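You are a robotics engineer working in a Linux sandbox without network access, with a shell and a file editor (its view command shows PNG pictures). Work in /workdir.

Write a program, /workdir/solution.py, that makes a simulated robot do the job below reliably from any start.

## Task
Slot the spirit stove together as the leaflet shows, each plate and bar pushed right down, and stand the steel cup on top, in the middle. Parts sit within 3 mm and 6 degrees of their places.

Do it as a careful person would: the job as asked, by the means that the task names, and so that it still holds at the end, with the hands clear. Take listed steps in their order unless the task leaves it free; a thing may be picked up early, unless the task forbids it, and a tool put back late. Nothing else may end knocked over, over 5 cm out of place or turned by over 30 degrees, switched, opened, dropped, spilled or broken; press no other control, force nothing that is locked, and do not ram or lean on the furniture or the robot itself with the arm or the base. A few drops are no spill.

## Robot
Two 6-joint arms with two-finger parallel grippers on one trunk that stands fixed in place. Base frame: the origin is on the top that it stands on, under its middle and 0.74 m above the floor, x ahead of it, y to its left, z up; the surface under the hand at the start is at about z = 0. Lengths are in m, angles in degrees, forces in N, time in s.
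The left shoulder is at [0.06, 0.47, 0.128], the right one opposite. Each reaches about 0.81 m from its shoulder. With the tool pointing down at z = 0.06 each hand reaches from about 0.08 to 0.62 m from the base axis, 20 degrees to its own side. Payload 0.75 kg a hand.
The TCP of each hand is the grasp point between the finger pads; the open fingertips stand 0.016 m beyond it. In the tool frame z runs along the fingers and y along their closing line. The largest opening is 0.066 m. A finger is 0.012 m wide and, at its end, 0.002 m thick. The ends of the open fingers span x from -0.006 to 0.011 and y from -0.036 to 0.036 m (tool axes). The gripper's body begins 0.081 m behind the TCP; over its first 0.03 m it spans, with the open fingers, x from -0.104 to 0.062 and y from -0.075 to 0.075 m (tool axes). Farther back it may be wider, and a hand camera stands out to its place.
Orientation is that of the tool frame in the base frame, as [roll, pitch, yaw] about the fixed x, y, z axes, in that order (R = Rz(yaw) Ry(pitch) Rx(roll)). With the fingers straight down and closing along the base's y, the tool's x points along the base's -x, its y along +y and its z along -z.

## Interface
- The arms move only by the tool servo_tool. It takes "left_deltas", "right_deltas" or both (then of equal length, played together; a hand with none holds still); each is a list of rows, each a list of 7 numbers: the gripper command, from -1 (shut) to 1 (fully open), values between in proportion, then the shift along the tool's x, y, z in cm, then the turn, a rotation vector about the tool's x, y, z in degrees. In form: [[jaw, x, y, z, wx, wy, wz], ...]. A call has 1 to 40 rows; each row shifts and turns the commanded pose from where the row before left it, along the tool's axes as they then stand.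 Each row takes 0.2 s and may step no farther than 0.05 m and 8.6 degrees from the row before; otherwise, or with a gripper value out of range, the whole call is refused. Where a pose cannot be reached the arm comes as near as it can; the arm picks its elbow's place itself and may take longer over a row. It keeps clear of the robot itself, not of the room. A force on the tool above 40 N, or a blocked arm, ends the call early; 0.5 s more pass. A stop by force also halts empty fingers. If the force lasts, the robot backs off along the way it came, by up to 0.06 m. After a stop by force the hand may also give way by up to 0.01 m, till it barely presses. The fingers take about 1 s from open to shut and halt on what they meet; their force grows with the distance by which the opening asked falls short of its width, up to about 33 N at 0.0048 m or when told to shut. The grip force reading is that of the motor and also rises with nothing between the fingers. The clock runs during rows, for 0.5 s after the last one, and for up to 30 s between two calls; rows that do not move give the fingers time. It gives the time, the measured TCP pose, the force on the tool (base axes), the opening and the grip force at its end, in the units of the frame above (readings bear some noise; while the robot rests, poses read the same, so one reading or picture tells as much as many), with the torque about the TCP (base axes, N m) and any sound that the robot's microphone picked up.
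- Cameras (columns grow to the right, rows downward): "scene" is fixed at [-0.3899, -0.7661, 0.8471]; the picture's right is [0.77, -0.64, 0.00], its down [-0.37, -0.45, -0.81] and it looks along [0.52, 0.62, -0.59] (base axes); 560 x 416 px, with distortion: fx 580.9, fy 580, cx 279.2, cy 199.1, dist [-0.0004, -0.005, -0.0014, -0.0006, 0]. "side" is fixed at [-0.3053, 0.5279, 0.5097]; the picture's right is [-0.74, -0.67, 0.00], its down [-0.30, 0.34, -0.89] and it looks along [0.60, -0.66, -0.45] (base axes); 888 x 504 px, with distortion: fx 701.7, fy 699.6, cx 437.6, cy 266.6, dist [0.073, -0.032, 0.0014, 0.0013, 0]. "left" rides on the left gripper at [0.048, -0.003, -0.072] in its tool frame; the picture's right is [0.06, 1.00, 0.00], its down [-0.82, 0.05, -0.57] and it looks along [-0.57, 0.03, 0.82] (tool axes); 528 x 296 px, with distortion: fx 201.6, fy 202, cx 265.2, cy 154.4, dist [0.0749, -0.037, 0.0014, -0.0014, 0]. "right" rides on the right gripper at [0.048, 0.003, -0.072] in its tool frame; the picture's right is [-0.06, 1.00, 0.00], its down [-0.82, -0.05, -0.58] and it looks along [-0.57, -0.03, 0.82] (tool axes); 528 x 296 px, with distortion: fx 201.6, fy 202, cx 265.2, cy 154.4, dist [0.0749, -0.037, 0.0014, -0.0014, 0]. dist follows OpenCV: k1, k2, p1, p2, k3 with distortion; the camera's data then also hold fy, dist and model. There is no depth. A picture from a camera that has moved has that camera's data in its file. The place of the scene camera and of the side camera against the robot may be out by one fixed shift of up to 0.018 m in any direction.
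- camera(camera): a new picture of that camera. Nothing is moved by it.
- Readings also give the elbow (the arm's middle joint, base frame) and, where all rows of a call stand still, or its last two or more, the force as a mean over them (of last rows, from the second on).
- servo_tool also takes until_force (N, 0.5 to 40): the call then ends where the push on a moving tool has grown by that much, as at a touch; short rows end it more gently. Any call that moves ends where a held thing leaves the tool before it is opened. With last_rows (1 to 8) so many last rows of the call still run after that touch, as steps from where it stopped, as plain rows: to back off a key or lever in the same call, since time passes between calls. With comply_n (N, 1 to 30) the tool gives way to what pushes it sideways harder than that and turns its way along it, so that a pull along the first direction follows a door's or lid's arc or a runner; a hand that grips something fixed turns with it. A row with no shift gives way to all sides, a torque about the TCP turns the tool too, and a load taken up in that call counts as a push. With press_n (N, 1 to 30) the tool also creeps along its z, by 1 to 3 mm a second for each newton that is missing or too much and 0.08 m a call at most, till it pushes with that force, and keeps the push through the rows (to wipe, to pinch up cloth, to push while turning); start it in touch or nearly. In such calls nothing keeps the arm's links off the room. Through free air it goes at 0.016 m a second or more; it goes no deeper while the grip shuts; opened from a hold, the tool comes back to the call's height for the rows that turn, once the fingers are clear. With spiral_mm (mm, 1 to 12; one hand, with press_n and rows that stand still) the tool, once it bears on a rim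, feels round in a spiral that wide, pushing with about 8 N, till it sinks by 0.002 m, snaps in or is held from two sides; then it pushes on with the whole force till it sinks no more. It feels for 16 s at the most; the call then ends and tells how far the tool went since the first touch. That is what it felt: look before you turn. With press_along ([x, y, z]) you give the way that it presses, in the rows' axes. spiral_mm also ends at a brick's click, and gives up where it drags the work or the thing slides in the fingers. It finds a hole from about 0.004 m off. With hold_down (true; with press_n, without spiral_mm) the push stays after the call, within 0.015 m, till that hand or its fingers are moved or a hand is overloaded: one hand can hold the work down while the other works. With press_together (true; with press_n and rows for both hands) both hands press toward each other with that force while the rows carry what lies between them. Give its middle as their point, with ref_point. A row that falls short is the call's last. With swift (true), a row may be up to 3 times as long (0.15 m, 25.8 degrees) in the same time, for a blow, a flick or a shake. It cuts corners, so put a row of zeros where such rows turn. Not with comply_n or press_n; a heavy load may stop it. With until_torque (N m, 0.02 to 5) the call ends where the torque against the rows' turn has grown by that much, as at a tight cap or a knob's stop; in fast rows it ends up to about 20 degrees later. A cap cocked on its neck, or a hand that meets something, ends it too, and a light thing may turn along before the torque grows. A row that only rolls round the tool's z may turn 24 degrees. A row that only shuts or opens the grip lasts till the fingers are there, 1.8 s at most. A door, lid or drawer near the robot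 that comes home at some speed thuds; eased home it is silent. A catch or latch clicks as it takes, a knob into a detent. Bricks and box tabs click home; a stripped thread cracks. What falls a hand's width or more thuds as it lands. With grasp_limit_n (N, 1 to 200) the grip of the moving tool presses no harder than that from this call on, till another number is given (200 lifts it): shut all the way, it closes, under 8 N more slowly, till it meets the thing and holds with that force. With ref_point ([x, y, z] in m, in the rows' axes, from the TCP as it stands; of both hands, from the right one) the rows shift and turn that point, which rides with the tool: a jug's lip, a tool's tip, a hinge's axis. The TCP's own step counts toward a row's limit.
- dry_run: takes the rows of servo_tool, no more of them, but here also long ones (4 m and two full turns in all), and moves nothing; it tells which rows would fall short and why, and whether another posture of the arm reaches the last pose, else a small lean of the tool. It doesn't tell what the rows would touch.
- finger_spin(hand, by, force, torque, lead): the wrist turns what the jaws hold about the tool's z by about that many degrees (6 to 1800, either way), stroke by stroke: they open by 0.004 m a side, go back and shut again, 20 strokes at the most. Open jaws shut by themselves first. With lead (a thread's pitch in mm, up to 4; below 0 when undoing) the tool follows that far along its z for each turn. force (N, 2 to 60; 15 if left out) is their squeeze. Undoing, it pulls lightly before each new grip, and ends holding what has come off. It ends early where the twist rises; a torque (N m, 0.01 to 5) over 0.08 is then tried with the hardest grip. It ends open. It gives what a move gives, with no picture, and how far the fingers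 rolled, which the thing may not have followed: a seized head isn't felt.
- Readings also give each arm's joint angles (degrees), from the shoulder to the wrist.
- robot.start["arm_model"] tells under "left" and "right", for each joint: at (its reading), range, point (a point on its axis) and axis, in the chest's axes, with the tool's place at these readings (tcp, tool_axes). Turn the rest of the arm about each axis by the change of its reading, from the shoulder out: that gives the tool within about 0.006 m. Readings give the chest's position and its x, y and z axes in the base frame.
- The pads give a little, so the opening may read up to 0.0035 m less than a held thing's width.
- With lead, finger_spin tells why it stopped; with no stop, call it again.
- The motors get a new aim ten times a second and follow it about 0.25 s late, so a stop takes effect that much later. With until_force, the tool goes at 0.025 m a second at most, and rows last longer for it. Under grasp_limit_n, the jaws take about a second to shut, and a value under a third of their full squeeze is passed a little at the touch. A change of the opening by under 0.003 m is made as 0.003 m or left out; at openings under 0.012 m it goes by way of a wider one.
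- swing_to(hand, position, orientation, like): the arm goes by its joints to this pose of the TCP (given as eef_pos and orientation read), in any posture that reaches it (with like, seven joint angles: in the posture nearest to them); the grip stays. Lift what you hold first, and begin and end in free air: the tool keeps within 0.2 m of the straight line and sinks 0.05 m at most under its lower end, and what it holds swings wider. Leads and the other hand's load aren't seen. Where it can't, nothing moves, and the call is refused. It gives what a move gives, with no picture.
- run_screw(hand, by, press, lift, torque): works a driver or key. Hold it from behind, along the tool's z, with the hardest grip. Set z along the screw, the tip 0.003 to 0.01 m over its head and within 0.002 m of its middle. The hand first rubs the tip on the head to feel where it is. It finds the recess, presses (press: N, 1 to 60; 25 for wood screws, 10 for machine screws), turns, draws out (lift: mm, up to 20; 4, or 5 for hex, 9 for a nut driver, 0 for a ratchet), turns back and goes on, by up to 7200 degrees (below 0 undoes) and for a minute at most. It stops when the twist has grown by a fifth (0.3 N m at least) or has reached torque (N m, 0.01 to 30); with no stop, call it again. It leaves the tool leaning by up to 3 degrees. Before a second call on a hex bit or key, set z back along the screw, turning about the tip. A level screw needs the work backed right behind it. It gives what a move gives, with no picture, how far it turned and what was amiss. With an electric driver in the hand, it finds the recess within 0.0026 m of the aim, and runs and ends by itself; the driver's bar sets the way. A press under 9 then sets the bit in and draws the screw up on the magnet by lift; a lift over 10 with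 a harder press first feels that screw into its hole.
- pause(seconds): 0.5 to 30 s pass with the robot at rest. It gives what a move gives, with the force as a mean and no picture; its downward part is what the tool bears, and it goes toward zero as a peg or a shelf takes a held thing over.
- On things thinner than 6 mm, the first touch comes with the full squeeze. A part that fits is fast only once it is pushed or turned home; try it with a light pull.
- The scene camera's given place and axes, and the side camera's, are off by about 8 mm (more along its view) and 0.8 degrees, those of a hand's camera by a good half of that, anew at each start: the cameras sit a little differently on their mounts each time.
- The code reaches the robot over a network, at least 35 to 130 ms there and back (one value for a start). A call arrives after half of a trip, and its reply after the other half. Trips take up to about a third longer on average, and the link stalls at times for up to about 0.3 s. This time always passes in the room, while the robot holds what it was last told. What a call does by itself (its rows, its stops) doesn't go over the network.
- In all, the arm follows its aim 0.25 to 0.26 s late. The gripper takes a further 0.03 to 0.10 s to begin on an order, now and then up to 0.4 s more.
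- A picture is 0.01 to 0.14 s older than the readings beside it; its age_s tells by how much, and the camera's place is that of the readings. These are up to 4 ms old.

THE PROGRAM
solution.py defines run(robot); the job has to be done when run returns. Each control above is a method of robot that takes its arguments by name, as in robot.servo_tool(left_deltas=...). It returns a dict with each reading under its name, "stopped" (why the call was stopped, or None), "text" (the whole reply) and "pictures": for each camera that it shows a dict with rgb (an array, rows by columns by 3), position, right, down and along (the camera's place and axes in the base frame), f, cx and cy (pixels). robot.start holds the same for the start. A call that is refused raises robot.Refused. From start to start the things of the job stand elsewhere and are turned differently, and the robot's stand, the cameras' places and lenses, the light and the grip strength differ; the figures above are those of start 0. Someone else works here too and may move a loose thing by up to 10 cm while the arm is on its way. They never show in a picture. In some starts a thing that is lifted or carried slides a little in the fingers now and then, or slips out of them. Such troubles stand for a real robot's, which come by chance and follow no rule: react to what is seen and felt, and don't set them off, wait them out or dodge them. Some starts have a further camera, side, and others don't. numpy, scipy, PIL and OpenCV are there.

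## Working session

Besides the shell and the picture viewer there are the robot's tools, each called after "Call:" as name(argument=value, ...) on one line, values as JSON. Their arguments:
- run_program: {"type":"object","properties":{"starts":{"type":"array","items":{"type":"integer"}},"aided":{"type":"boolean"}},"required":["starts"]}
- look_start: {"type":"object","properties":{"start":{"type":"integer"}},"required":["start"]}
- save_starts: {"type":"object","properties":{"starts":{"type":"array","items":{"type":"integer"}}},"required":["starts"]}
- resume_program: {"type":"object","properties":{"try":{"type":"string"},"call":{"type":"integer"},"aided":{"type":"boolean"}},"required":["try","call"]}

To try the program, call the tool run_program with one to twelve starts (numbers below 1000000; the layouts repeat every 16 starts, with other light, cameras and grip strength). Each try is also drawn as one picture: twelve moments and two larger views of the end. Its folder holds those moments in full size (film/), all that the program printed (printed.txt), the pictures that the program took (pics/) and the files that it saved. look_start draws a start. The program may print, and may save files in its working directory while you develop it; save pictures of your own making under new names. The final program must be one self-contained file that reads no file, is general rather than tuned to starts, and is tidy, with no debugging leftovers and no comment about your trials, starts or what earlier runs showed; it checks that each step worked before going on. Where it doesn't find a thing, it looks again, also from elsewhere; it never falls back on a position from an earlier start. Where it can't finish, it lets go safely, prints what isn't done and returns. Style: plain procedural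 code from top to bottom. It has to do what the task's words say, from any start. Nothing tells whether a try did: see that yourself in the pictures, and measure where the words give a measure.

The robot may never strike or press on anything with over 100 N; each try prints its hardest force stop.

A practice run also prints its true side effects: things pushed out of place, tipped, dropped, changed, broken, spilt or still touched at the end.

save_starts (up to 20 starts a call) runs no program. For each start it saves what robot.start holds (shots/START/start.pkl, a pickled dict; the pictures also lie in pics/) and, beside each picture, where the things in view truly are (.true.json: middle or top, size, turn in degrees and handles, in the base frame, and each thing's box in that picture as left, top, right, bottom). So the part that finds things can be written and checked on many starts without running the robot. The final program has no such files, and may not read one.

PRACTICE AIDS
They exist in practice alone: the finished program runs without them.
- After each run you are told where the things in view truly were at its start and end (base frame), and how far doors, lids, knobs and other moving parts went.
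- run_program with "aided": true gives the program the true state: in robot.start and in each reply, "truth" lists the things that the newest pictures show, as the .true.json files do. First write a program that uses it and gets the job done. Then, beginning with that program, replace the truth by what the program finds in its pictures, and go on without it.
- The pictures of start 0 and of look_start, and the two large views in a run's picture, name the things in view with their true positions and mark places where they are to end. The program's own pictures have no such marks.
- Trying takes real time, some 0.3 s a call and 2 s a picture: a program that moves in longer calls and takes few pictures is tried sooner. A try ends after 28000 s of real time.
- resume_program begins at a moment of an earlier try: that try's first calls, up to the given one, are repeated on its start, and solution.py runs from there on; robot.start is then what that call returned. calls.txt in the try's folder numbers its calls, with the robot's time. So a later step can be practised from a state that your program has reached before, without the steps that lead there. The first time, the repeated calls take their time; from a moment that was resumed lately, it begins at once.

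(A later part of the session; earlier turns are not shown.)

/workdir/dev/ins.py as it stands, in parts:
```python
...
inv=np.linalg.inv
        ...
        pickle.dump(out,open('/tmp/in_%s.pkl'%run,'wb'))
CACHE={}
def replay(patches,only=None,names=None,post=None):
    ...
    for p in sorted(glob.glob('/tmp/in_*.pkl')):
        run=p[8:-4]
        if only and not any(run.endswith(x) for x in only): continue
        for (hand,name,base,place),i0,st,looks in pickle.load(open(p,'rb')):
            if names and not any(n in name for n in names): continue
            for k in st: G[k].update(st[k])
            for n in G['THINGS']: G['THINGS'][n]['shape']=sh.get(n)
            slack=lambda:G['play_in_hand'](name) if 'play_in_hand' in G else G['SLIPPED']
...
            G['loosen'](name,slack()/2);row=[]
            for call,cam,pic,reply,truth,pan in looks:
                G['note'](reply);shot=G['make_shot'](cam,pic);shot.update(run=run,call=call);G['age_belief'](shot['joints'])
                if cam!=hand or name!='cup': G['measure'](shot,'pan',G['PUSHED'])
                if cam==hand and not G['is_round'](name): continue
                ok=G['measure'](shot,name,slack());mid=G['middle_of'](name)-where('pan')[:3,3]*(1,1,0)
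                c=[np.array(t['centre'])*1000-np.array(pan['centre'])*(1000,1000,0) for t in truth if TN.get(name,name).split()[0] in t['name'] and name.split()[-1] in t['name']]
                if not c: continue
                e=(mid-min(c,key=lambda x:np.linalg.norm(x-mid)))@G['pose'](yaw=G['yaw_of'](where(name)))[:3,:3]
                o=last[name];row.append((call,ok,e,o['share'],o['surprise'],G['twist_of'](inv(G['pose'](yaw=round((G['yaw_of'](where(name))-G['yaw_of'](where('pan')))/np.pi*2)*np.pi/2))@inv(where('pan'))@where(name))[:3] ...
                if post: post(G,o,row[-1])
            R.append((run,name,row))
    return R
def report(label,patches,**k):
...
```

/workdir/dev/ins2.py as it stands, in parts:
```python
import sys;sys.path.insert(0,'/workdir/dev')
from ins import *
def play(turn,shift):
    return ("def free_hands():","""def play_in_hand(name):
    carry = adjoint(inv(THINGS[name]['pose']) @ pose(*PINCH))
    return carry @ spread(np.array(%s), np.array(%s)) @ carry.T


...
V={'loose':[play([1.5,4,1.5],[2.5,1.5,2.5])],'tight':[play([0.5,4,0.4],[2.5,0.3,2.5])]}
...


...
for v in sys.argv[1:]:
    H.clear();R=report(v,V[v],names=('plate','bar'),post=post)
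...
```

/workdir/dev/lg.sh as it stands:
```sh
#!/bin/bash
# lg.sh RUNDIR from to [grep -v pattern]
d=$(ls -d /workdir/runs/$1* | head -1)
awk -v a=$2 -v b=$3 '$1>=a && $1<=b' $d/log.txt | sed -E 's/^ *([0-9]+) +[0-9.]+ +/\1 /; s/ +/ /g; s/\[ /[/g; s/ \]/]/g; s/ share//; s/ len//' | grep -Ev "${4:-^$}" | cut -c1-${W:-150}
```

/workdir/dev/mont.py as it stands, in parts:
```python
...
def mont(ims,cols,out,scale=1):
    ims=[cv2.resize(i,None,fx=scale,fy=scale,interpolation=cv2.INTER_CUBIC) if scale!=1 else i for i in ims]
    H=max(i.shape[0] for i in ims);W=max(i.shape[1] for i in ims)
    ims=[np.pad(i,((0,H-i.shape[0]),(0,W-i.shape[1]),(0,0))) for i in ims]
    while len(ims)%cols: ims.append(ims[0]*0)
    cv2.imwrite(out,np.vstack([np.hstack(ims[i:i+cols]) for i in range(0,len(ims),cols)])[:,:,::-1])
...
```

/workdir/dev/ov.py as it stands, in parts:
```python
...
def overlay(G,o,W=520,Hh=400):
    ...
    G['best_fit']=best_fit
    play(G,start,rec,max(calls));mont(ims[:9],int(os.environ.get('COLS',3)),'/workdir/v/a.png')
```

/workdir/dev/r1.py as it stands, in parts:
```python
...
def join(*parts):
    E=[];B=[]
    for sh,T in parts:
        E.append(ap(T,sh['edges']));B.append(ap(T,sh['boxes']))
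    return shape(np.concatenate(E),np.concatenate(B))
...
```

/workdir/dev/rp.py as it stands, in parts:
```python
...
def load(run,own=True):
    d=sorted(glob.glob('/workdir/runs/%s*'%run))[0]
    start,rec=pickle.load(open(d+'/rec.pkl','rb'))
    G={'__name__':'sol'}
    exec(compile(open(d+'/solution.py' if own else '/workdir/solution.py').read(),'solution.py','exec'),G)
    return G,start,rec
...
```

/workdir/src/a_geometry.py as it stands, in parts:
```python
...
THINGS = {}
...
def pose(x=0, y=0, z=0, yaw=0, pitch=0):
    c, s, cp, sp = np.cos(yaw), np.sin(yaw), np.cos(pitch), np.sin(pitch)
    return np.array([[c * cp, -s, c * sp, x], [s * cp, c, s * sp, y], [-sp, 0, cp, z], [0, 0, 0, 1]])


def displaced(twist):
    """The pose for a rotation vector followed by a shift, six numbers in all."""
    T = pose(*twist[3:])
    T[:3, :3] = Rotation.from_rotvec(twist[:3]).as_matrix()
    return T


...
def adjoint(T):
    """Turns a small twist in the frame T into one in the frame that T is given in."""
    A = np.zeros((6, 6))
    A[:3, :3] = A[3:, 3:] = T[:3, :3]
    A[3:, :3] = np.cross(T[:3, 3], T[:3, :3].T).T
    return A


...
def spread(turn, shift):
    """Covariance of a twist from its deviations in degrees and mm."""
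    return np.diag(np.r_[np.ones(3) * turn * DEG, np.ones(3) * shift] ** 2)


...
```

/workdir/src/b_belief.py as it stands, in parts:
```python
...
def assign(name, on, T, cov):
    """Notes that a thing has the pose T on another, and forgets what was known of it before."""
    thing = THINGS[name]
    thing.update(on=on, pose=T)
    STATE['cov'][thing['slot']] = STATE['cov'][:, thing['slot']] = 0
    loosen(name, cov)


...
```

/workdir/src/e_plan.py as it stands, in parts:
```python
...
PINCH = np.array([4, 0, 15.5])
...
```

```bash
cd /workdir && python3 - <<'E'
s=open('dev/ins.py').read()
s=s.replace("            G['loosen'](name,slack()/2);row=[]\n","            if 'pre' in G: G['pre'](name)\n            G['loosen'](name,slack()/2);row=[]\n")
open('dev/ins.py','w').write(s)
s=open('dev/ins2.py').read()
s=s.replace("for v in sys.argv[1:]:","""def pre(turn,shift):
    return ("def overview(sideways):",'''def pre(name):
    T=THINGS[name]['pose'];n=T[:3,1]*np.sign(T[1,1])
    fix=pose(*PINCH)@displaced(np.r_[np.cross(n,(0,1,0)),0,0,0])@pose(*-PINCH)
    T=fix@T;T=pose(y=-T[1,3])@T
    carry = adjoint(inv(T) @ pose(*PINCH))
    assign(name,THINGS[name]['on'],T,carry@spread(np.array(%s),np.array(%s))@carry.T)


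def overview(sideways):'''%(turn,shift))
V['snap']=[play([0.3,4,0.2],[2.5,0.15,2.5]),pre([0.4,1,0.3],[1,0.3,1])]
V['snap2']=[play([0.15,3,0.1],[2,0.08,2]),pre([0.2,1,0.15],[1,0.15,1])]
for v in sys.argv[1:]:""")
open('dev/ins2.py','w').write(s)
E
export OMP_NUM_THREADS=1 OPENBLAS_NUM_THREADS=1; (python3 dev/ins2.py snap > /tmp/o1.txt &  python3 dev/ins2.py snap2 > /tmp/o2.txt; wait); tail -1 /tmp/o1.txt; cat /tmp/o2.txt
```

```text
snap 0 rms [0.85, 0.66, 0.62] mean [0.2, 0.01, 0.31] chi [0.6 3. ] | snap 2 rms [0.84, 0.68, 0.6] mean [0.23, -0.02, 0.25] chi [0.7 1.7] | snap 3 rms [0.95, 0.7, 0.48] mean [0.23, 0.09, 0.09] chi [ 3.  21.8] | last rot median abs [0.52, 0.43, 0.31] [1.94, 1.29, 0.81]
   9_start1 vent plate 298 [1.8 1.3 0.9]0.65/0 [1.2 1.1 0.9]0.61/1 [1.4 1.7 0.7]0.59/1 [2.1 1.6 0. ]0.62/4
   9_start3 door plate 330 [-0.2 0.4 0.5]0.68/0 [-0.9 0.4 0.5]0.67/1 [-1.1 0.8 0.3]0.66/0 [-1.9 0.  0.1]0.62/0
   0_start10 door plate 341 [1.8 -1.  0.1]0.69/3 [1.6 -0.1 0.8]0.66/3 [1.9 -0.6 0.8]0.70/4 [1.2 -0.5 0.9]0.69/22
   0_start10 short bar 463 [-0.6 1.2 0.6]0.79/1 [0.  1.7 -0.4]0.67/2 [0.4 2. 0.1]0.66/0 [-0.1 1.9 -0.9]0.71/3
   0_start6 door plate 345 [1.8 0.6 -0. ]0.68/2 [1.4 0.5 0.2]0.69/2 [1.4 -0.5 0.3]0.71/2 [1.5 0.1 -0.1]0.63/3
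   0_start8 first side 176 [0.6 0.9 -1. ]0.72/1 [2.1 0.4 -1. ]0.72/1 [1.8 0.2 -0. ]0.69/2 [2.  0.2 -0.4]0.67/9
   0_start8 second sid 234 [0.3 -1.4 -0.9]0.67/0 [1.3 -0.5 0.1]0.66/1 [0.8 0. -0.1]0.68/1 [1.9 -0.1 -0. ]0.61/9
   0_start9 short bar 488 [-0.8 -0.2 -0.1]0.68/0 [-0.3 -0.2 -0. ]0.68/1 [-0.2 -0.5 -0.3]0.71/1 [-1.9 -0.6 -0.6]0.62/25
   1_start12 second sid 217 [0.3 0.6 1.2]0.74/1 [-0.1 0.2 0.6]0.71/0 [0.5 0.3 0.9]0.71/0 [2.3 -0.4 0.2]0.64/17
   1_start14 vent plate 273 [1.9 0.2 0.9]0.63/1 [1.9 -0.1 1.2]0.61/81 [1.8 0. 1. ]0.61/0 [1.8 -0.2 0.2]0.61/308 [0.7 -0. -0.2]0.62/3 [-0.3 0.7 -1.1]0.61/382
   1_start15 vent plate 300 [1.3 -0. -0.1]0.64/1 [1.7 -0.8 0.8]0.66/0 [1.2 -0.6 0.3]0.61/0 [1.9 -0.9 0.1]0.55/5
   1_start15 door plate 410 [0.1 -0.  1. ]0.74/2 [1. 0.2 1.3]0.70/2 [0.7 0.5 0.6]0.70/1 [1.6 1.9 1.9]0.77/136 [1.8 1.9 1.9]0.78/1
   1_start15 long bar 493 [1.4 -0.4 0.8]0.60/1 [1.8 -0.5 1.5]0.58/1 [0.9 -1.1 1.3]0.54/0 [2.2 -0.4 0.8]0.60/1
   1_start4 vent plate 352 [1.1 -0.8 1.3]0.64/0 [1.6 -1.  0.6]0.65/2 [2. -1.  0.6]0.66/0 [2.3 -0.7 0.4]0.57/15
snap2 0 rms [0.85, 0.65, 0.64] mean [0.21, 0.01, 0.33] chi [0.7 3.3] | snap2 2 rms [0.83, 0.67, 0.6] mean [0.22, -0.03, 0.27] chi [0.6 1.7] | snap2 3 rms [1.0, 0.68, 0.48] mean [0.27, 0.07, 0.11] chi [ 2.5 15.1] | last rot median abs [0.46, 0.5, 0.32] [2.0, 1.46, 0.87]
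```

```bash
cd /workdir && python3 - <<'E'
s=open('dev/ins.py').read()
s=s.replace("                if cam==hand and not G['is_round'](name): continue\n","""                if cam==hand and not G['is_round'](name):
                    if os.environ.get('OWN'):
                        ok=G['measure'](shot,name,slack());o=last[name];OWN.append((name,ok,o['share'],o['length'],o['surprise']))
                        if post: post(G,o,None)
                    continue
""").replace("CACHE={}","OWN=[]")
open('dev/ins.py','w').write(s)
E
cat > dev/ins3.py <<'E'
import sys;sys.path.insert(0,'/workdir/dev');V0=sys.argv[1:];sys.argv=sys.argv[:1]
from ins2 import *
from ov import overlay,mont
ims=[];seen=set()
def post(G,o,r):
    if r is None and o['name'] not in seen and o['length']:
        seen.add(o['name']);ims.extend(overlay(G,o,330,400))
R=report('own',V['snap'],names=('plate','bar'),post=post,only=V0)
for n in sorted({o[0] for o in OWN}): print(n,np.round(np.percentile([o[2:] for o in OWN if o[0]==n],[10,50,90],axis=0).T,2).tolist())
mont(ims,6,'/workdir/v/a.png')
E
export OMP_NUM_THREADS=1 OPENBLAS_NUM_THREADS=1; OWN=1 timeout 570 python3 dev/ins3.py | tail -12
```

```text
Traceback (most recent call last):
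  File "/workdir/dev/ins3.py", line 8, in <module>
    R=report('own',V['snap'],names=('plate','bar'),post=post,only=V0)
  File "/workdir/dev/ins.py", line 66, in report
    R=replay(patches,**k)
  File "/workdir/dev/ins.py", line 55, in replay
    if post: post(G,o,None)
             ~~~~^^^^^^^^^^
  File "/workdir/dev/ins3.py", line 7, in post
    seen.add(o['name']);ims.extend(overlay(G,o,330,400))
                                   ~~~~~~~^^^^^^^^^^^^^
  File "/workdir/dev/ov.py", line 15, in overlay
    cv2.putText(im,'%d %s %s %.2f'%(len(G['_REC']),shot['hand'],name,o['share']),(3,14),0,0.5,(255,255,0),1)
                                        ~^^^^^^^^
KeyError: '_REC'
```

```bash
cd /workdir && sed -i "s/len(G\['_REC'\]),shot\['hand'\]/shot.get('call',0),shot['hand']/" dev/ov.py && export OMP_NUM_THREADS=1 OPENBLAS_NUM_THREADS=1; OWN=1 timeout 570 python3 dev/ins3.py | tail -12
```

```text
   1_start13 first side 163 [1.5 -0.3 -0.4]0.73/1 [1.8 -1.8 1.4]0.70/114 [3.3 -2.5 1. ]0.66/18 [3.4 -3.  1.6]0.63/4
   1_start14 first side 164 [-0.6 0.8 0.4]0.79/3 [-0.2 0.9 0.9]0.76/53 [-0.4 2.  1. ]0.75/56 [-0.9 0.8 0.4]0.69/31
   1_start14 second sid 217 [-0.5 -0.2 0.9]0.74/1 [-0.2 1.  1.1]0.70/44 [-0.2 1.6 2. ]0.65/2 [0.6 2.3 1.6]0.67/1
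   1_start14 vent plate 273 [1.9 0.2 1. ]0.63/1 [1.8 -0.1 1. ]0.61/95 [1.8 -0.  1. ]0.61/0 [1.8 -0.2 0.1]0.61/341 [0.6 0. -0.3]0.61/4 [-0.2 0.7 -1.1]0.61/380
   1_start4 first side 177 [0.5 0.8 0.7]0.72/0 [-0.1 -0.6 0.6]0.69/2 [-0.2 0.2 0.6]0.63/162 [-1.1 1.6 -0.2]0.63/1 [-0.9 1.7 -0.2]0.66/14 [-0.1 1.8 -0.4]0.64/43
own 0 rms [0.85, 0.66, 0.62] mean [0.2, 0.01, 0.31] chi [0.6 3. ] | own 2 rms [1.0, 0.78, 4.17] mean [0.28, -0.04, -0.2] chi [ 1.2 39.9] | own 3 rms [4.68, 0.88, 5.85] mean [0.73, 0.11, -0.51] chi [  4.3 111.2] | last rot median abs [0.61, 0.36, 0.31] [2.15, 1.29, 0.89]
door plate [[0.67, 0.82, 0.87], [359.73, 484.88, 686.47], [0.23, 1.15, 11.58]]
first side plate [[0.61, 0.75, 0.86], [513.84, 755.73, 811.99], [0.39, 4.91, 297.67]]
long bar [[0.73, 0.79, 0.82], [383.18, 416.09, 476.19], [0.15, 0.43, 2.4]]
second side plate [[0.65, 0.75, 0.89], [431.57, 727.82, 796.41], [0.52, 2.02, 100.48]]
short bar [[0.75, 0.81, 0.87], [301.6, 405.88, 518.68], [0.1, 0.48, 7.71]]
vent plate [[0.65, 0.77, 0.87], [539.36, 726.86, 807.61], [0.26, 1.32, 361.14]]
```

View /workdir/v/a.png

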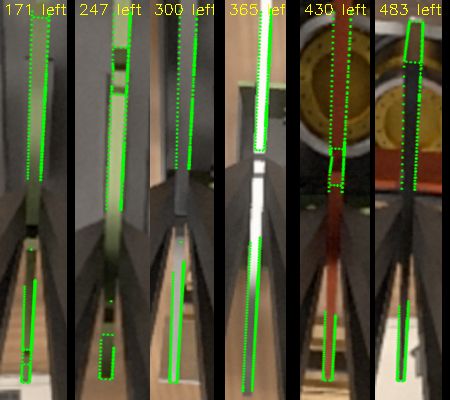

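```bash
cd /workdir && cat > dev/arx.py <<'E'
import re,glob,numpy as np,sys
np.set_printoptions(precision=2,suppress=True,linewidth=200)
S=[]
num=lambda s:np.array([float(x) for x in s.split()])
for f in sorted(sum([glob.glob('/workdir/runs/%s*/log.txt'%r) for r in sys.argv[1:]],[])):
    seq=None;W={}
    for l in open(f):
        m=re.search(r'travel (\w+) q \[(.*?)\]',l)
        if m: W[m[1]]=np.radians(num(m[2])[0])
        if '> set_down' in l: seq=[];S.append((f,l.split()[4:7],seq));ph=False
        if '> push_home' in l: ph=True
        if seq is not None and ('offset' in l or 'jaws' in l): seq=None
        m=re.search(r'nudge (\w+) \[(.*?)\] got \[(.*?)\].*Fz (\S+)',l)
        if m and seq is not None:
            a=W[m[1]];R=np.array([[np.cos(a),-np.sin(a),0],[np.sin(a),np.cos(a),0],[0,0,1]])
            seq.append((num(m[2])@R,num(m[3])@R,float(m[4]),ph))
for ax,nm in ((0,'radial'),(1,'tang')):
    X=[];Y=[];first=[]
    for f,n,s in S:
        for k in range(2,len(s)):
            if s[k][3] and s[k][1][2]<0.6*s[k][0][2] and s[k][0][2]<-2 and s[k][2]<9:
                if not s[k-1][3]: first.append(s[k][1][ax]-s[k][0][ax]);continue
                X.append([s[k][0][ax],s[k-1][0][ax],s[k-1][1][ax],s[k-2][0][ax],s[k-2][1][ax]]);Y.append(s[k][1][ax])
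    X=np.array(X);Y=np.array(Y);c=np.linalg.lstsq(X,Y,rcond=None)[0];r=Y-X@c
    print(nm,len(Y),'coef',c,'res',r.std().round(2),np.percentile(abs(r),[90,99]),'asked sd',X[:,0].std().round(2),'first',np.mean(first).round(2),np.std(first).round(2),np.percentile(np.abs(first),[90,99]))
    # miss implied by the controller
    M={}
    for f,n,s in S:
        lag=0;j=0
        for a,g,F,ph in s:
            if ph:
                if F<9 and g[2]<0.6*a[2] and a[2]<0: M.setdefault(min(j,6),[]).append(-a[ax]/0.55-lag+g[ax])
                j+=1
            lag=(lag+a[ax]-g[ax])*0.65
    print('   miss after step',{j:(np.sqrt(np.mean(np.square(v))).round(2),np.abs(v).max().round(1)) for j,v in sorted(M.items())})
E
python3 dev/arx.py 019 020 021 | sed 's/np.float64//g'
```

```text
radial 880 coef [ 0.77  0.13 -0.33  0.27 -0.12] res 0.44 [0.73 1.12] asked sd 0.17 first 0.11 0.43 [0.7  1.02]
   miss after step {0: ((1.38), (4.1)), 1: ((1.13), (3.3)), 2: ((0.95), (2.9)), 3: ((0.8), (2.7)), 4: ((0.67), (1.7)), 5: ((0.61), (1.3)), 6: ((0.65), (2.0))}
tang 880 coef [ 0.15  0.4  -0.09  0.02  0.12] res 0.23 [0.36 0.77] asked sd 0.14 first -0.03 0.21 [0.32 0.53]
   miss after step {0: ((0.65), (2.1)), 1: ((0.57), (1.8)), 2: ((0.55), (1.7)), 3: ((0.49), (1.9)), 4: ((0.44), (2.0)), 5: ((0.43), (1.8)), 6: ((0.49), (2.2))}
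```

```bash
cd /workdir && python3 - <<'E'
s=open('dev/arx.py').read()
s=s.replace("        m=re.search(r'nudge","        if seq is not None and ' steer ' in l: seq.clear()\n        m=re.search(r'nudge")
s+="""
for f,n,s in S[::5]:
    lag=np.zeros(3);o=[]
    for a,g,F,ph in s[:9]:
        o.append('%s%.1f/%.1f'%('' if ph else '*',a[0],g[0])+(' m%.1f'%(-a[0]/0.55-lag[0]+g[0]) if ph and F<9 else ''));lag=(lag+a-g)*0.65
    print(n[1][:5],' | '.join(o))
"""
open('dev/arx.py','w').write(s)
E
python3 dev/arx.py 019 020 021 | sed 's/np.float64//g'
```

```text
radial 880 coef [ 0.77  0.13 -0.33  0.27 -0.12] res 0.44 [0.73 1.12] asked sd 0.17 first 0.11 0.43 [0.7  1.02]
   miss after step {0: ((1.38), (4.1)), 1: ((1.13), (3.3)), 2: ((0.95), (2.9)), 3: ((0.8), (2.6)), 4: ((0.66), (1.7)), 5: ((0.61), (1.3)), 6: ((0.65), (2.0))}
tang 880 coef [ 0.15  0.4  -0.09  0.02  0.12] res 0.23 [0.36 0.77] asked sd 0.14 first -0.03 0.21 [0.32 0.53]
   miss after step {0: ((0.65), (2.1)), 1: ((0.57), (1.8)), 2: ((0.55), (1.7)), 3: ((0.49), (1.9)), 4: ((0.44), (2.0)), 5: ((0.43), (1.8)), 6: ((0.49), (2.2))}
burne *0.5/0.1 | *0.5/1.8 | *-0.1/0.7 | -0.4/0.3 m1.9 | -0.5/-1.1 m0.9 | -0.2/0.5 m1.3 | -0.3/-0.2 | 0.0/-0.1 m0.4
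door *1.3/0.7 | *-0.1/1.4 | *0.1/-0.1 | -0.2/-0.4 m0.3 | -0.1/0.2 m0.3 | -0.1/-0.2 m0.1 | -0.1/-0.0 m0.1 | -0.1/-0.3 m-0.2 | 0.0/0.7 m0.5
flame *0.9/2.1 | *-0.1/1.3 | *-0.0/0.4 | -0.4/-0.0 m1.8 | -0.5/-0.3 m1.6 | -0.4/-0.0 m1.4 | -0.4/-1.0 m0.3 | -0.1/0.3 | 0.0/0.0 m0.3
long *-1.4/-0.1 | *-0.3/0.0 | *-0.1/0.1 | -0.2/0.7 m1.7 | -0.3/-1.0 m0.6 | -0.2/-0.4 m0.2 | -0.0/0.1 m0.2 | -0.0/0.1 m0.3 | -0.0/-0.0 m0.2
first *0.2/1.0 | *-0.5/-0.0 | -0.4/-0.7 m0.6 | -0.2/-0.3 m0.3 | -0.1/0.2 m0.5 | -0.1/-0.3 m0.1 | -0.0/0.5 m0.6 | -0.2/0.0 m0.8 | -0.2/0.1 m1.0
flame *0.4/0.1 | *0.3/0.8 | *0.1/1.3 | -0.3/-0.8 m0.5 | -0.2/0.5 m1.1 | -0.3/-0.9 m0.3 | -0.1/0.0 m0.2 | -0.1/0.2 m0.5 | 0.0/-0.1 m0.2
long *-1.0/0.5 | *-0.6/-0.7 | *0.5/1.5 | -0.3/-0.5 m1.1 | -0.3/0.4 m1.5 | -0.4/-0.6 m0.9 | -0.3/-1.2 m-0.2 | 0.0/0.9 m0.5 | -0.1/-0.3 m0.3
first *0.9/1.7 | *0.1/0.3 | *0.3/1.1 | -0.3/0.0 m1.3 | -0.4/-0.7 m0.7 | -0.2/0.1 | 0.0/-0.3 m0.1 | -0.2/-0.5 m-0.2 | -0.0/0.2 m0.0
burne *2.4/2.7 | *0.1/0.7 | *0.2/0.8 | -0.2/-0.4 m0.7 | -0.2/-0.3 m0.5 | -0.1/0.5 | -0.2/-0.7 | 0.0/-0.1 m-0.1
door *-0.9/-0.4 | *0.0/-0.6 | -0.0/0.2 m0.1 | -0.1/-0.1 m0.1 | -0.1/0.2 m0.4 | -0.1/0.2 m0.5 | -0.1/-0.6 m-0.1 | 0.1/-0.1 m-0.3 | 0.1/0.1 m-0.2
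flame *1.0/1.5 | *0.2/0.8 | *-0.0/1.4 | -0.4/-1.3 m0.8 | -0.3/-0.2 m0.7 | -0.2/0.7 m1.4 | -0.3/-0.2 m1.2 | -0.2/-0.3 m0.8 | 0.0/0.0 m0.4
secon 
secon 
secon *0.8/2.3 | *-0.5/-0.9 | *0.5/1.3 | -0.3/-1.0 m0.3 | -0.1/0.4 m0.6 | -0.2/0.3 m0.9 | -0.2/0.1 m1.0 | -0.2/0.0 | -0.2/-0.0
vent *2.2/2.5 | *-0.2/-0.2 | *0.5/0.1 | -0.0/-0.3 m-0.4 | 0.1/0.5 m0.1 | -0.1/0.4 m0.8 | -0.3/-0.8 m0.2 | -0.0/0.0 m0.0 | -0.1/1.0 m1.2
burne *2.0/5.0 | *-0.5/0.1 | *-0.1/0.9 | -0.5/-0.5 m2.2 | -0.5/-0.7 m1.4 | -0.5/0.1 m1.6 | -0.4/-0.7 | 0.0/-0.2 m0.1
door *-1.0/-0.7 | *0.1/0.8 | -0.5/-0.4 m1.1 | -0.4/-0.6 m0.7 | -0.3/0.3 m1.0 | -0.3/0.4 m1.5 | -0.4/-0.8 m0.8 | -0.2/0.2 m0.9 | -0.2/-0.8 m0.1
flame *-0.7/2.9 | *-0.8/-0.3 | -0.5/-0.6 m2.2 | -0.5/-0.2 m1.9 | -0.5/-0.8 m1.1 | -0.4/0.0 m1.2 | -0.3/-0.1 m1.0 | 0.0/-0.0 m0.4
long 0.3/1.1 m0.5 | -0.0/1.4 m2.0 | -0.4/1.3 m3.3 | -0.9/-0.9 m2.6 | -0.8/-1.0 m1.7 | -0.5/-0.4 m1.2 | -0.4/-0.3 | -0.3/-0.0 m0.8 | -0.3/0.6
flame *2.4/3.9 | *-0.4/0.3 | *-0.1/0.4 | -0.3/-0.2 m1.4 | -0.4/-0.4 m1.1 | -0.3/0.1 m1.0 | -0.3/-0.1 m1.0 | -0.2/0.3 | 0.0/0.0 m0.6
long *1.2/2.4 | *-0.3/0.2 | *0.0/0.9 | -0.3/-0.9 m0.8 | -0.3/1.0 m1.8 | -0.4/-1.2 m0.7 | -0.3/-0.7 m-0.0 | -0.0/0.3 m0.3 | -0.0/0.3 m0.5
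first *-0.2/2.2 | *0.1/-0.3 | *-0.1/1.2 | -0.5/-0.3 m2.1 | -0.6/-0.4 m1.8 | -0.5/-0.9 m0.8 | -0.2/0.0 m0.6 | -0.1/0.1 m0.6 | -0.2/-0.1 m0.5
short 
vent *-0.4/0.1 | *-0.2/0.6 | -0.4/-0.0 m1.4 | -0.6/-1.4 m0.3 | -0.1/0.1 m0.1 | -0.2/0.2 m0.6 | -0.2/0.6 m1.2 | -0.4/-1.2 m0.2 | -0.1/0.6 m0.8
cup *-4.0/-2.1 | *-0.1/-0.2 | *-0.1/0.1 | -0.3/-0.2 m1.0 | -0.3/-0.3 m0.8 | -0.3/0.1 | -0.3/0.5 | 0.0/0.0 m0.8
secon *-0.6/0.6 | *-0.3/0.2 | *-0.1/0.1 | -0.2/-0.6 m0.5 | -0.2/0.8 m1.3 | -0.3/-0.7 m0.6 | -0.2/-0.1 m0.5 | -0.0/0.2 m0.5 | -0.2/0.2 m0.9
short *-0.7/-1.2 | *0.4/0.6 | -0.0/0.5 m0.5 | -0.1/0.0 m0.5 | -0.1/0.1 m0.6 | -0.1/0.3 m0.9 | -0.3/-0.7 m0.3 | -0.0/0.0 m0.1 | -0.0/0.1 m0.2
secon *-0.9/0.8 | *-0.3/-0.3 | -0.3/0.7 m2.0 | -0.4/-0.9 m1.1 | -0.3/-0.1 m0.9 | -0.3/-0.2 m0.8 | -0.2/-0.5 m0.2 | -0.1/-0.2 m0.0 | 0.0/-0.0 m-0.1
cup *-2.8/-1.6 | *0.4/0.0 | *-0.3/1.2 | -0.5/-0.9 m1.2 | -0.2/0.4 | 0.0/-0.5 m0.2
```

```bash
cd /workdir && cat > dev/arx2.py <<'E'
exec(open('/workdir/dev/arx.py').read().split("for ax,nm")[0])
Q=[]
for f,n,s in S:
    t=[]
    for a,g,F,ph in s:
        if a[2]>-2 or g[2]>0.5*a[2] or F>9: break
        t.append((a,g,ph))
    if len(t)>3: Q.append((f,n,t))
print(len(Q))
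for j in range(8):
    e=np.array([np.r_[(t[j][1]-t[j][0])[:2],t[j][0][2]] for f,n,t in Q if len(t)>j and sum(not x[2] for x in t)==3]);print(j,len(e),e.mean(0),e.std(0))
r=[(sum((g-a)[0] for a,g,p in t[3:])/-sum(a[2] for a,g,p in t[3:]),f[-17:-8],n[0][0]) for f,n,t in Q if len(t)>12]
print('drift',np.array([x[0] for x in r]))
def sim(keep,gain,ff,ax):
    M={}
    for f,n,t in Q:
        x=0;lag=0;j=0
        for k,(a,g,ph) in enumerate(t):
            u=-(gain if ph else 1)*(x+lag);w=ff*a[2]*(ax==0)
            got=u+w+(g-a)[ax];x+=got;lag=(lag+u-got)*keep
            if ph: M.setdefault(min(j,3),[]).append(x);j+=1
    return np.array([np.sqrt(np.mean(np.square(M[j]))) for j in range(4)]),np.abs(M[1]).max().round(1)
for keep,gain,ff in((.65,.55,0),(.65,.55,.06),(.65,1,.06),(.5,1,0),(.5,1,.06),(.5,.8,.06),(.35,1,.06),(.35,.7,.06),(.2,.7,.06),(0,.6,.06),(0,.6,0),(.5,1,.09)):
    print(keep,gain,ff,*sim(keep,gain,ff,0),*sim(keep,gain,ff,1))
E
python3 dev/arx2.py 019 020 021
```

```text
89
0 58 [  1.1   -0.34 -11.26] [0.72 0.93 2.67]
1 58 [ 0.63  0.02 -6.76] [0.55 0.4  0.82]
2 58 [ 0.5   0.   -5.17] [0.54 0.32 0.69]
3 58 [ 0.14 -0.02 -3.  ] [0.43 0.2  0.  ]
4 50 [ 0.07 -0.04 -3.  ] [0.48 0.23 0.  ]
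5 42 [ 0.04  0.03 -3.  ] [0.44 0.29 0.  ]
6 36 [ 0.05 -0.02 -3.  ] [0.49 0.17 0.  ]
7 24 [ 0.04  0.02 -2.97] [0.43 0.22 0.11]
drift [ 0.04  0.01  0.    0.01  0.03  0.01  0.03  0.02  0.02  0.03  0.03 -0.    0.01  0.02  0.03  0.02  0.03]
0.65 0.55 0 [1.33 1.08 0.87 0.61] 2.0 [0.59 0.5  0.51 0.39] 1.4
0.65 0.55 0.06 [0.71 0.47 0.45 0.71] 1.1 [0.59 0.5  0.51 0.39] 1.4
0.65 1 0.06 [0.62 0.41 0.42 0.62] 1.0 [0.5  0.4  0.42 0.33] 1.1
0.5 1 0 [0.82 0.58 0.47 0.46] 1.3 [0.36 0.3  0.34 0.27] 0.7
0.5 1 0.06 [0.5  0.4  0.43 0.54] 0.9 [0.36 0.3  0.34 0.27] 0.7
0.5 0.8 0.06 [0.54 0.39 0.43 0.57] 0.9 [0.4  0.33 0.36 0.29] 0.8
0.35 1 0.06 [0.44 0.42 0.44 0.51] 1.0 [0.27 0.25 0.3  0.24] 0.6
0.35 0.7 0.06 [0.49 0.4  0.44 0.55] 0.9 [0.33 0.29 0.33 0.28] 0.7
0.2 0.7 0.06 [0.44 0.42 0.44 0.52] 1.0 [0.28 0.26 0.31 0.25] 0.6
0 0.6 0.06 [0.43 0.43 0.44 0.52] 1.1 [0.25 0.25 0.31 0.25] 0.6
0 0.6 0 [0.56 0.48 0.42 0.44] 1.2 [0.25 0.25 0.31 0.25] 0.6
0.5 1 0.09 [0.47 0.45 0.53 0.74] 1.0 [0.36 0.3  0.34 0.27] 0.7
```

```bash
cd /workdir && dev/lg.sh 021_start14 452 468 'rack|rest|TRUE (spirit|flame|stove|side|vent|door|steel|long)' | head -40; python3 - <<'E'
import pickle
s,rec=pickle.load(open('/workdir/runs/021_start14/rec.pkl','rb'))
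for i in (462,463,464):
    n,k,o=rec[i];print(i+1,n,{a:len(b) if isinstance(b,list) else b for a,b in k.items()},o['time'],o.get('stopped'),[l for l in o['text'].split('\n') if 'sound' in l or 'mic' in l], o['right_eef_pos'],o['left_eef_pos'])
E
cat runs/021_start14/printed.txt | tail -8; ls runs/021_start14
```

```text
453 steer right z 75.9 err [-1.2 0.6 1.3] rot [0.3 0.1 0.2] Fz 5.6 w 26.0
456 nudge right [0.4 0.7 -10.3] got [1.1 1.9 -9.8] rot [0.1 0. 0.1] z 66.3 Fz 6.6 w 26.0
457 nudge right [-0.2 -0.4 -8.4] got [0.1 -0.6 -7.4] rot [-0. 0. -0.] z 58.9 Fz 5.6 w 26.0
458 nudge right [-0.3 -0.2 -10.5] got [-0.1 0. -12.3] rot [-0. 0. 0.1] z 46.6 Fz 6.3 w 26.0
459 nudge right [-0.2 -0.2 -3.7] got [-0. 0.1 -3.] rot [-0. 0. 0.] z 43.6 Fz 5.7 w 26.0
460 jaws right 0 -> 1.8
461 TRUE short pot bar [184. -100. 28.] P [-131.1 -156.] yaw -12.0 tilt 0 [14. 41.]
461 steer right z 48.1 err [-0.2 -0.4 -2.5] rot [-0.6 0.2 0.] Fz -7.0 w 1.8
462 TRUE short pot bar [185. -100. 40.] P [-130.2 -156.5] yaw -12.0 tilt 1 [27. 53.]
462 steer right z 58.1 err [0.1 0.4 0.3] rot [0.1 0.1 0.] Fz -7.1 w 1.8
463 TRUE short pot bar [186. -102. 74.] P [-130.3 -158.7] yaw -13.0 tilt 0 [60. 87.]
463 steer right z 93.1 err [1.2 -1.8 -1.3] rot [-0.1 -0.2 -0.6] Fz -9.7 w 1.8
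463 plan short bar cost 0.1 right right [-17.9 0. 15.2]/22
463 > set_down right short bar pan
464 TRUE short pot bar [117. -13. 2.] P [-147.5 -47.4] yaw -9.0 tilt 90 [0. 3.]
464 STOPPED stopped in row 6 (right hand): the held thing left the tool; the commanded pose is now the measured one
464 SETBACK the short bar has slipped from the right hand
464 > recover
465 > note_fall short bar
466 jaws right 23.0 -> 22.9
466 > lift_clear left
466 > lift_clear right
466 > look_again short bar
466 SETBACK the short bar is lost
466 > recover
467 > lift_clear left
467 > lift_clear right
467 > look_again short bar
467 SETBACK the short bar is lost
467 > recover
468 > lift_clear left
468 > lift_clear right
468 > look_again short bar
468 SETBACK the short bar is lost
468 > recover
463 servo_tool {'right_deltas': 4} 585.2 None [] [0.1553, -0.0956, 0.0902] [0.2668, 0.4364, 0.2895]
464 servo_tool {'right_deltas': 11} 587.4 stopped in row 6 (right hand): the held thing left the tool; the commanded pose is now the measured one [] [0.1789, 0.0201, 0.1952] [0.2667, 0.4368, 0.2897]
465 pause {'seconds': 0.5} 588.5 None [] [0.1788, 0.02, 0.1951] [0.2667, 0.4368, 0.2897]
Setback: the short bar is lost
Setback: the short bar is lost
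Setback: the short bar is lost
Setback: the short bar is lost
Setback: the short bar is lost
Setback: the short bar is lost
Setback: the short bar is lost
Not done: short bar, cup
calls.txt
film
film.png
log.txt
pics
printed.txt
rec.pkl
solution.py
```

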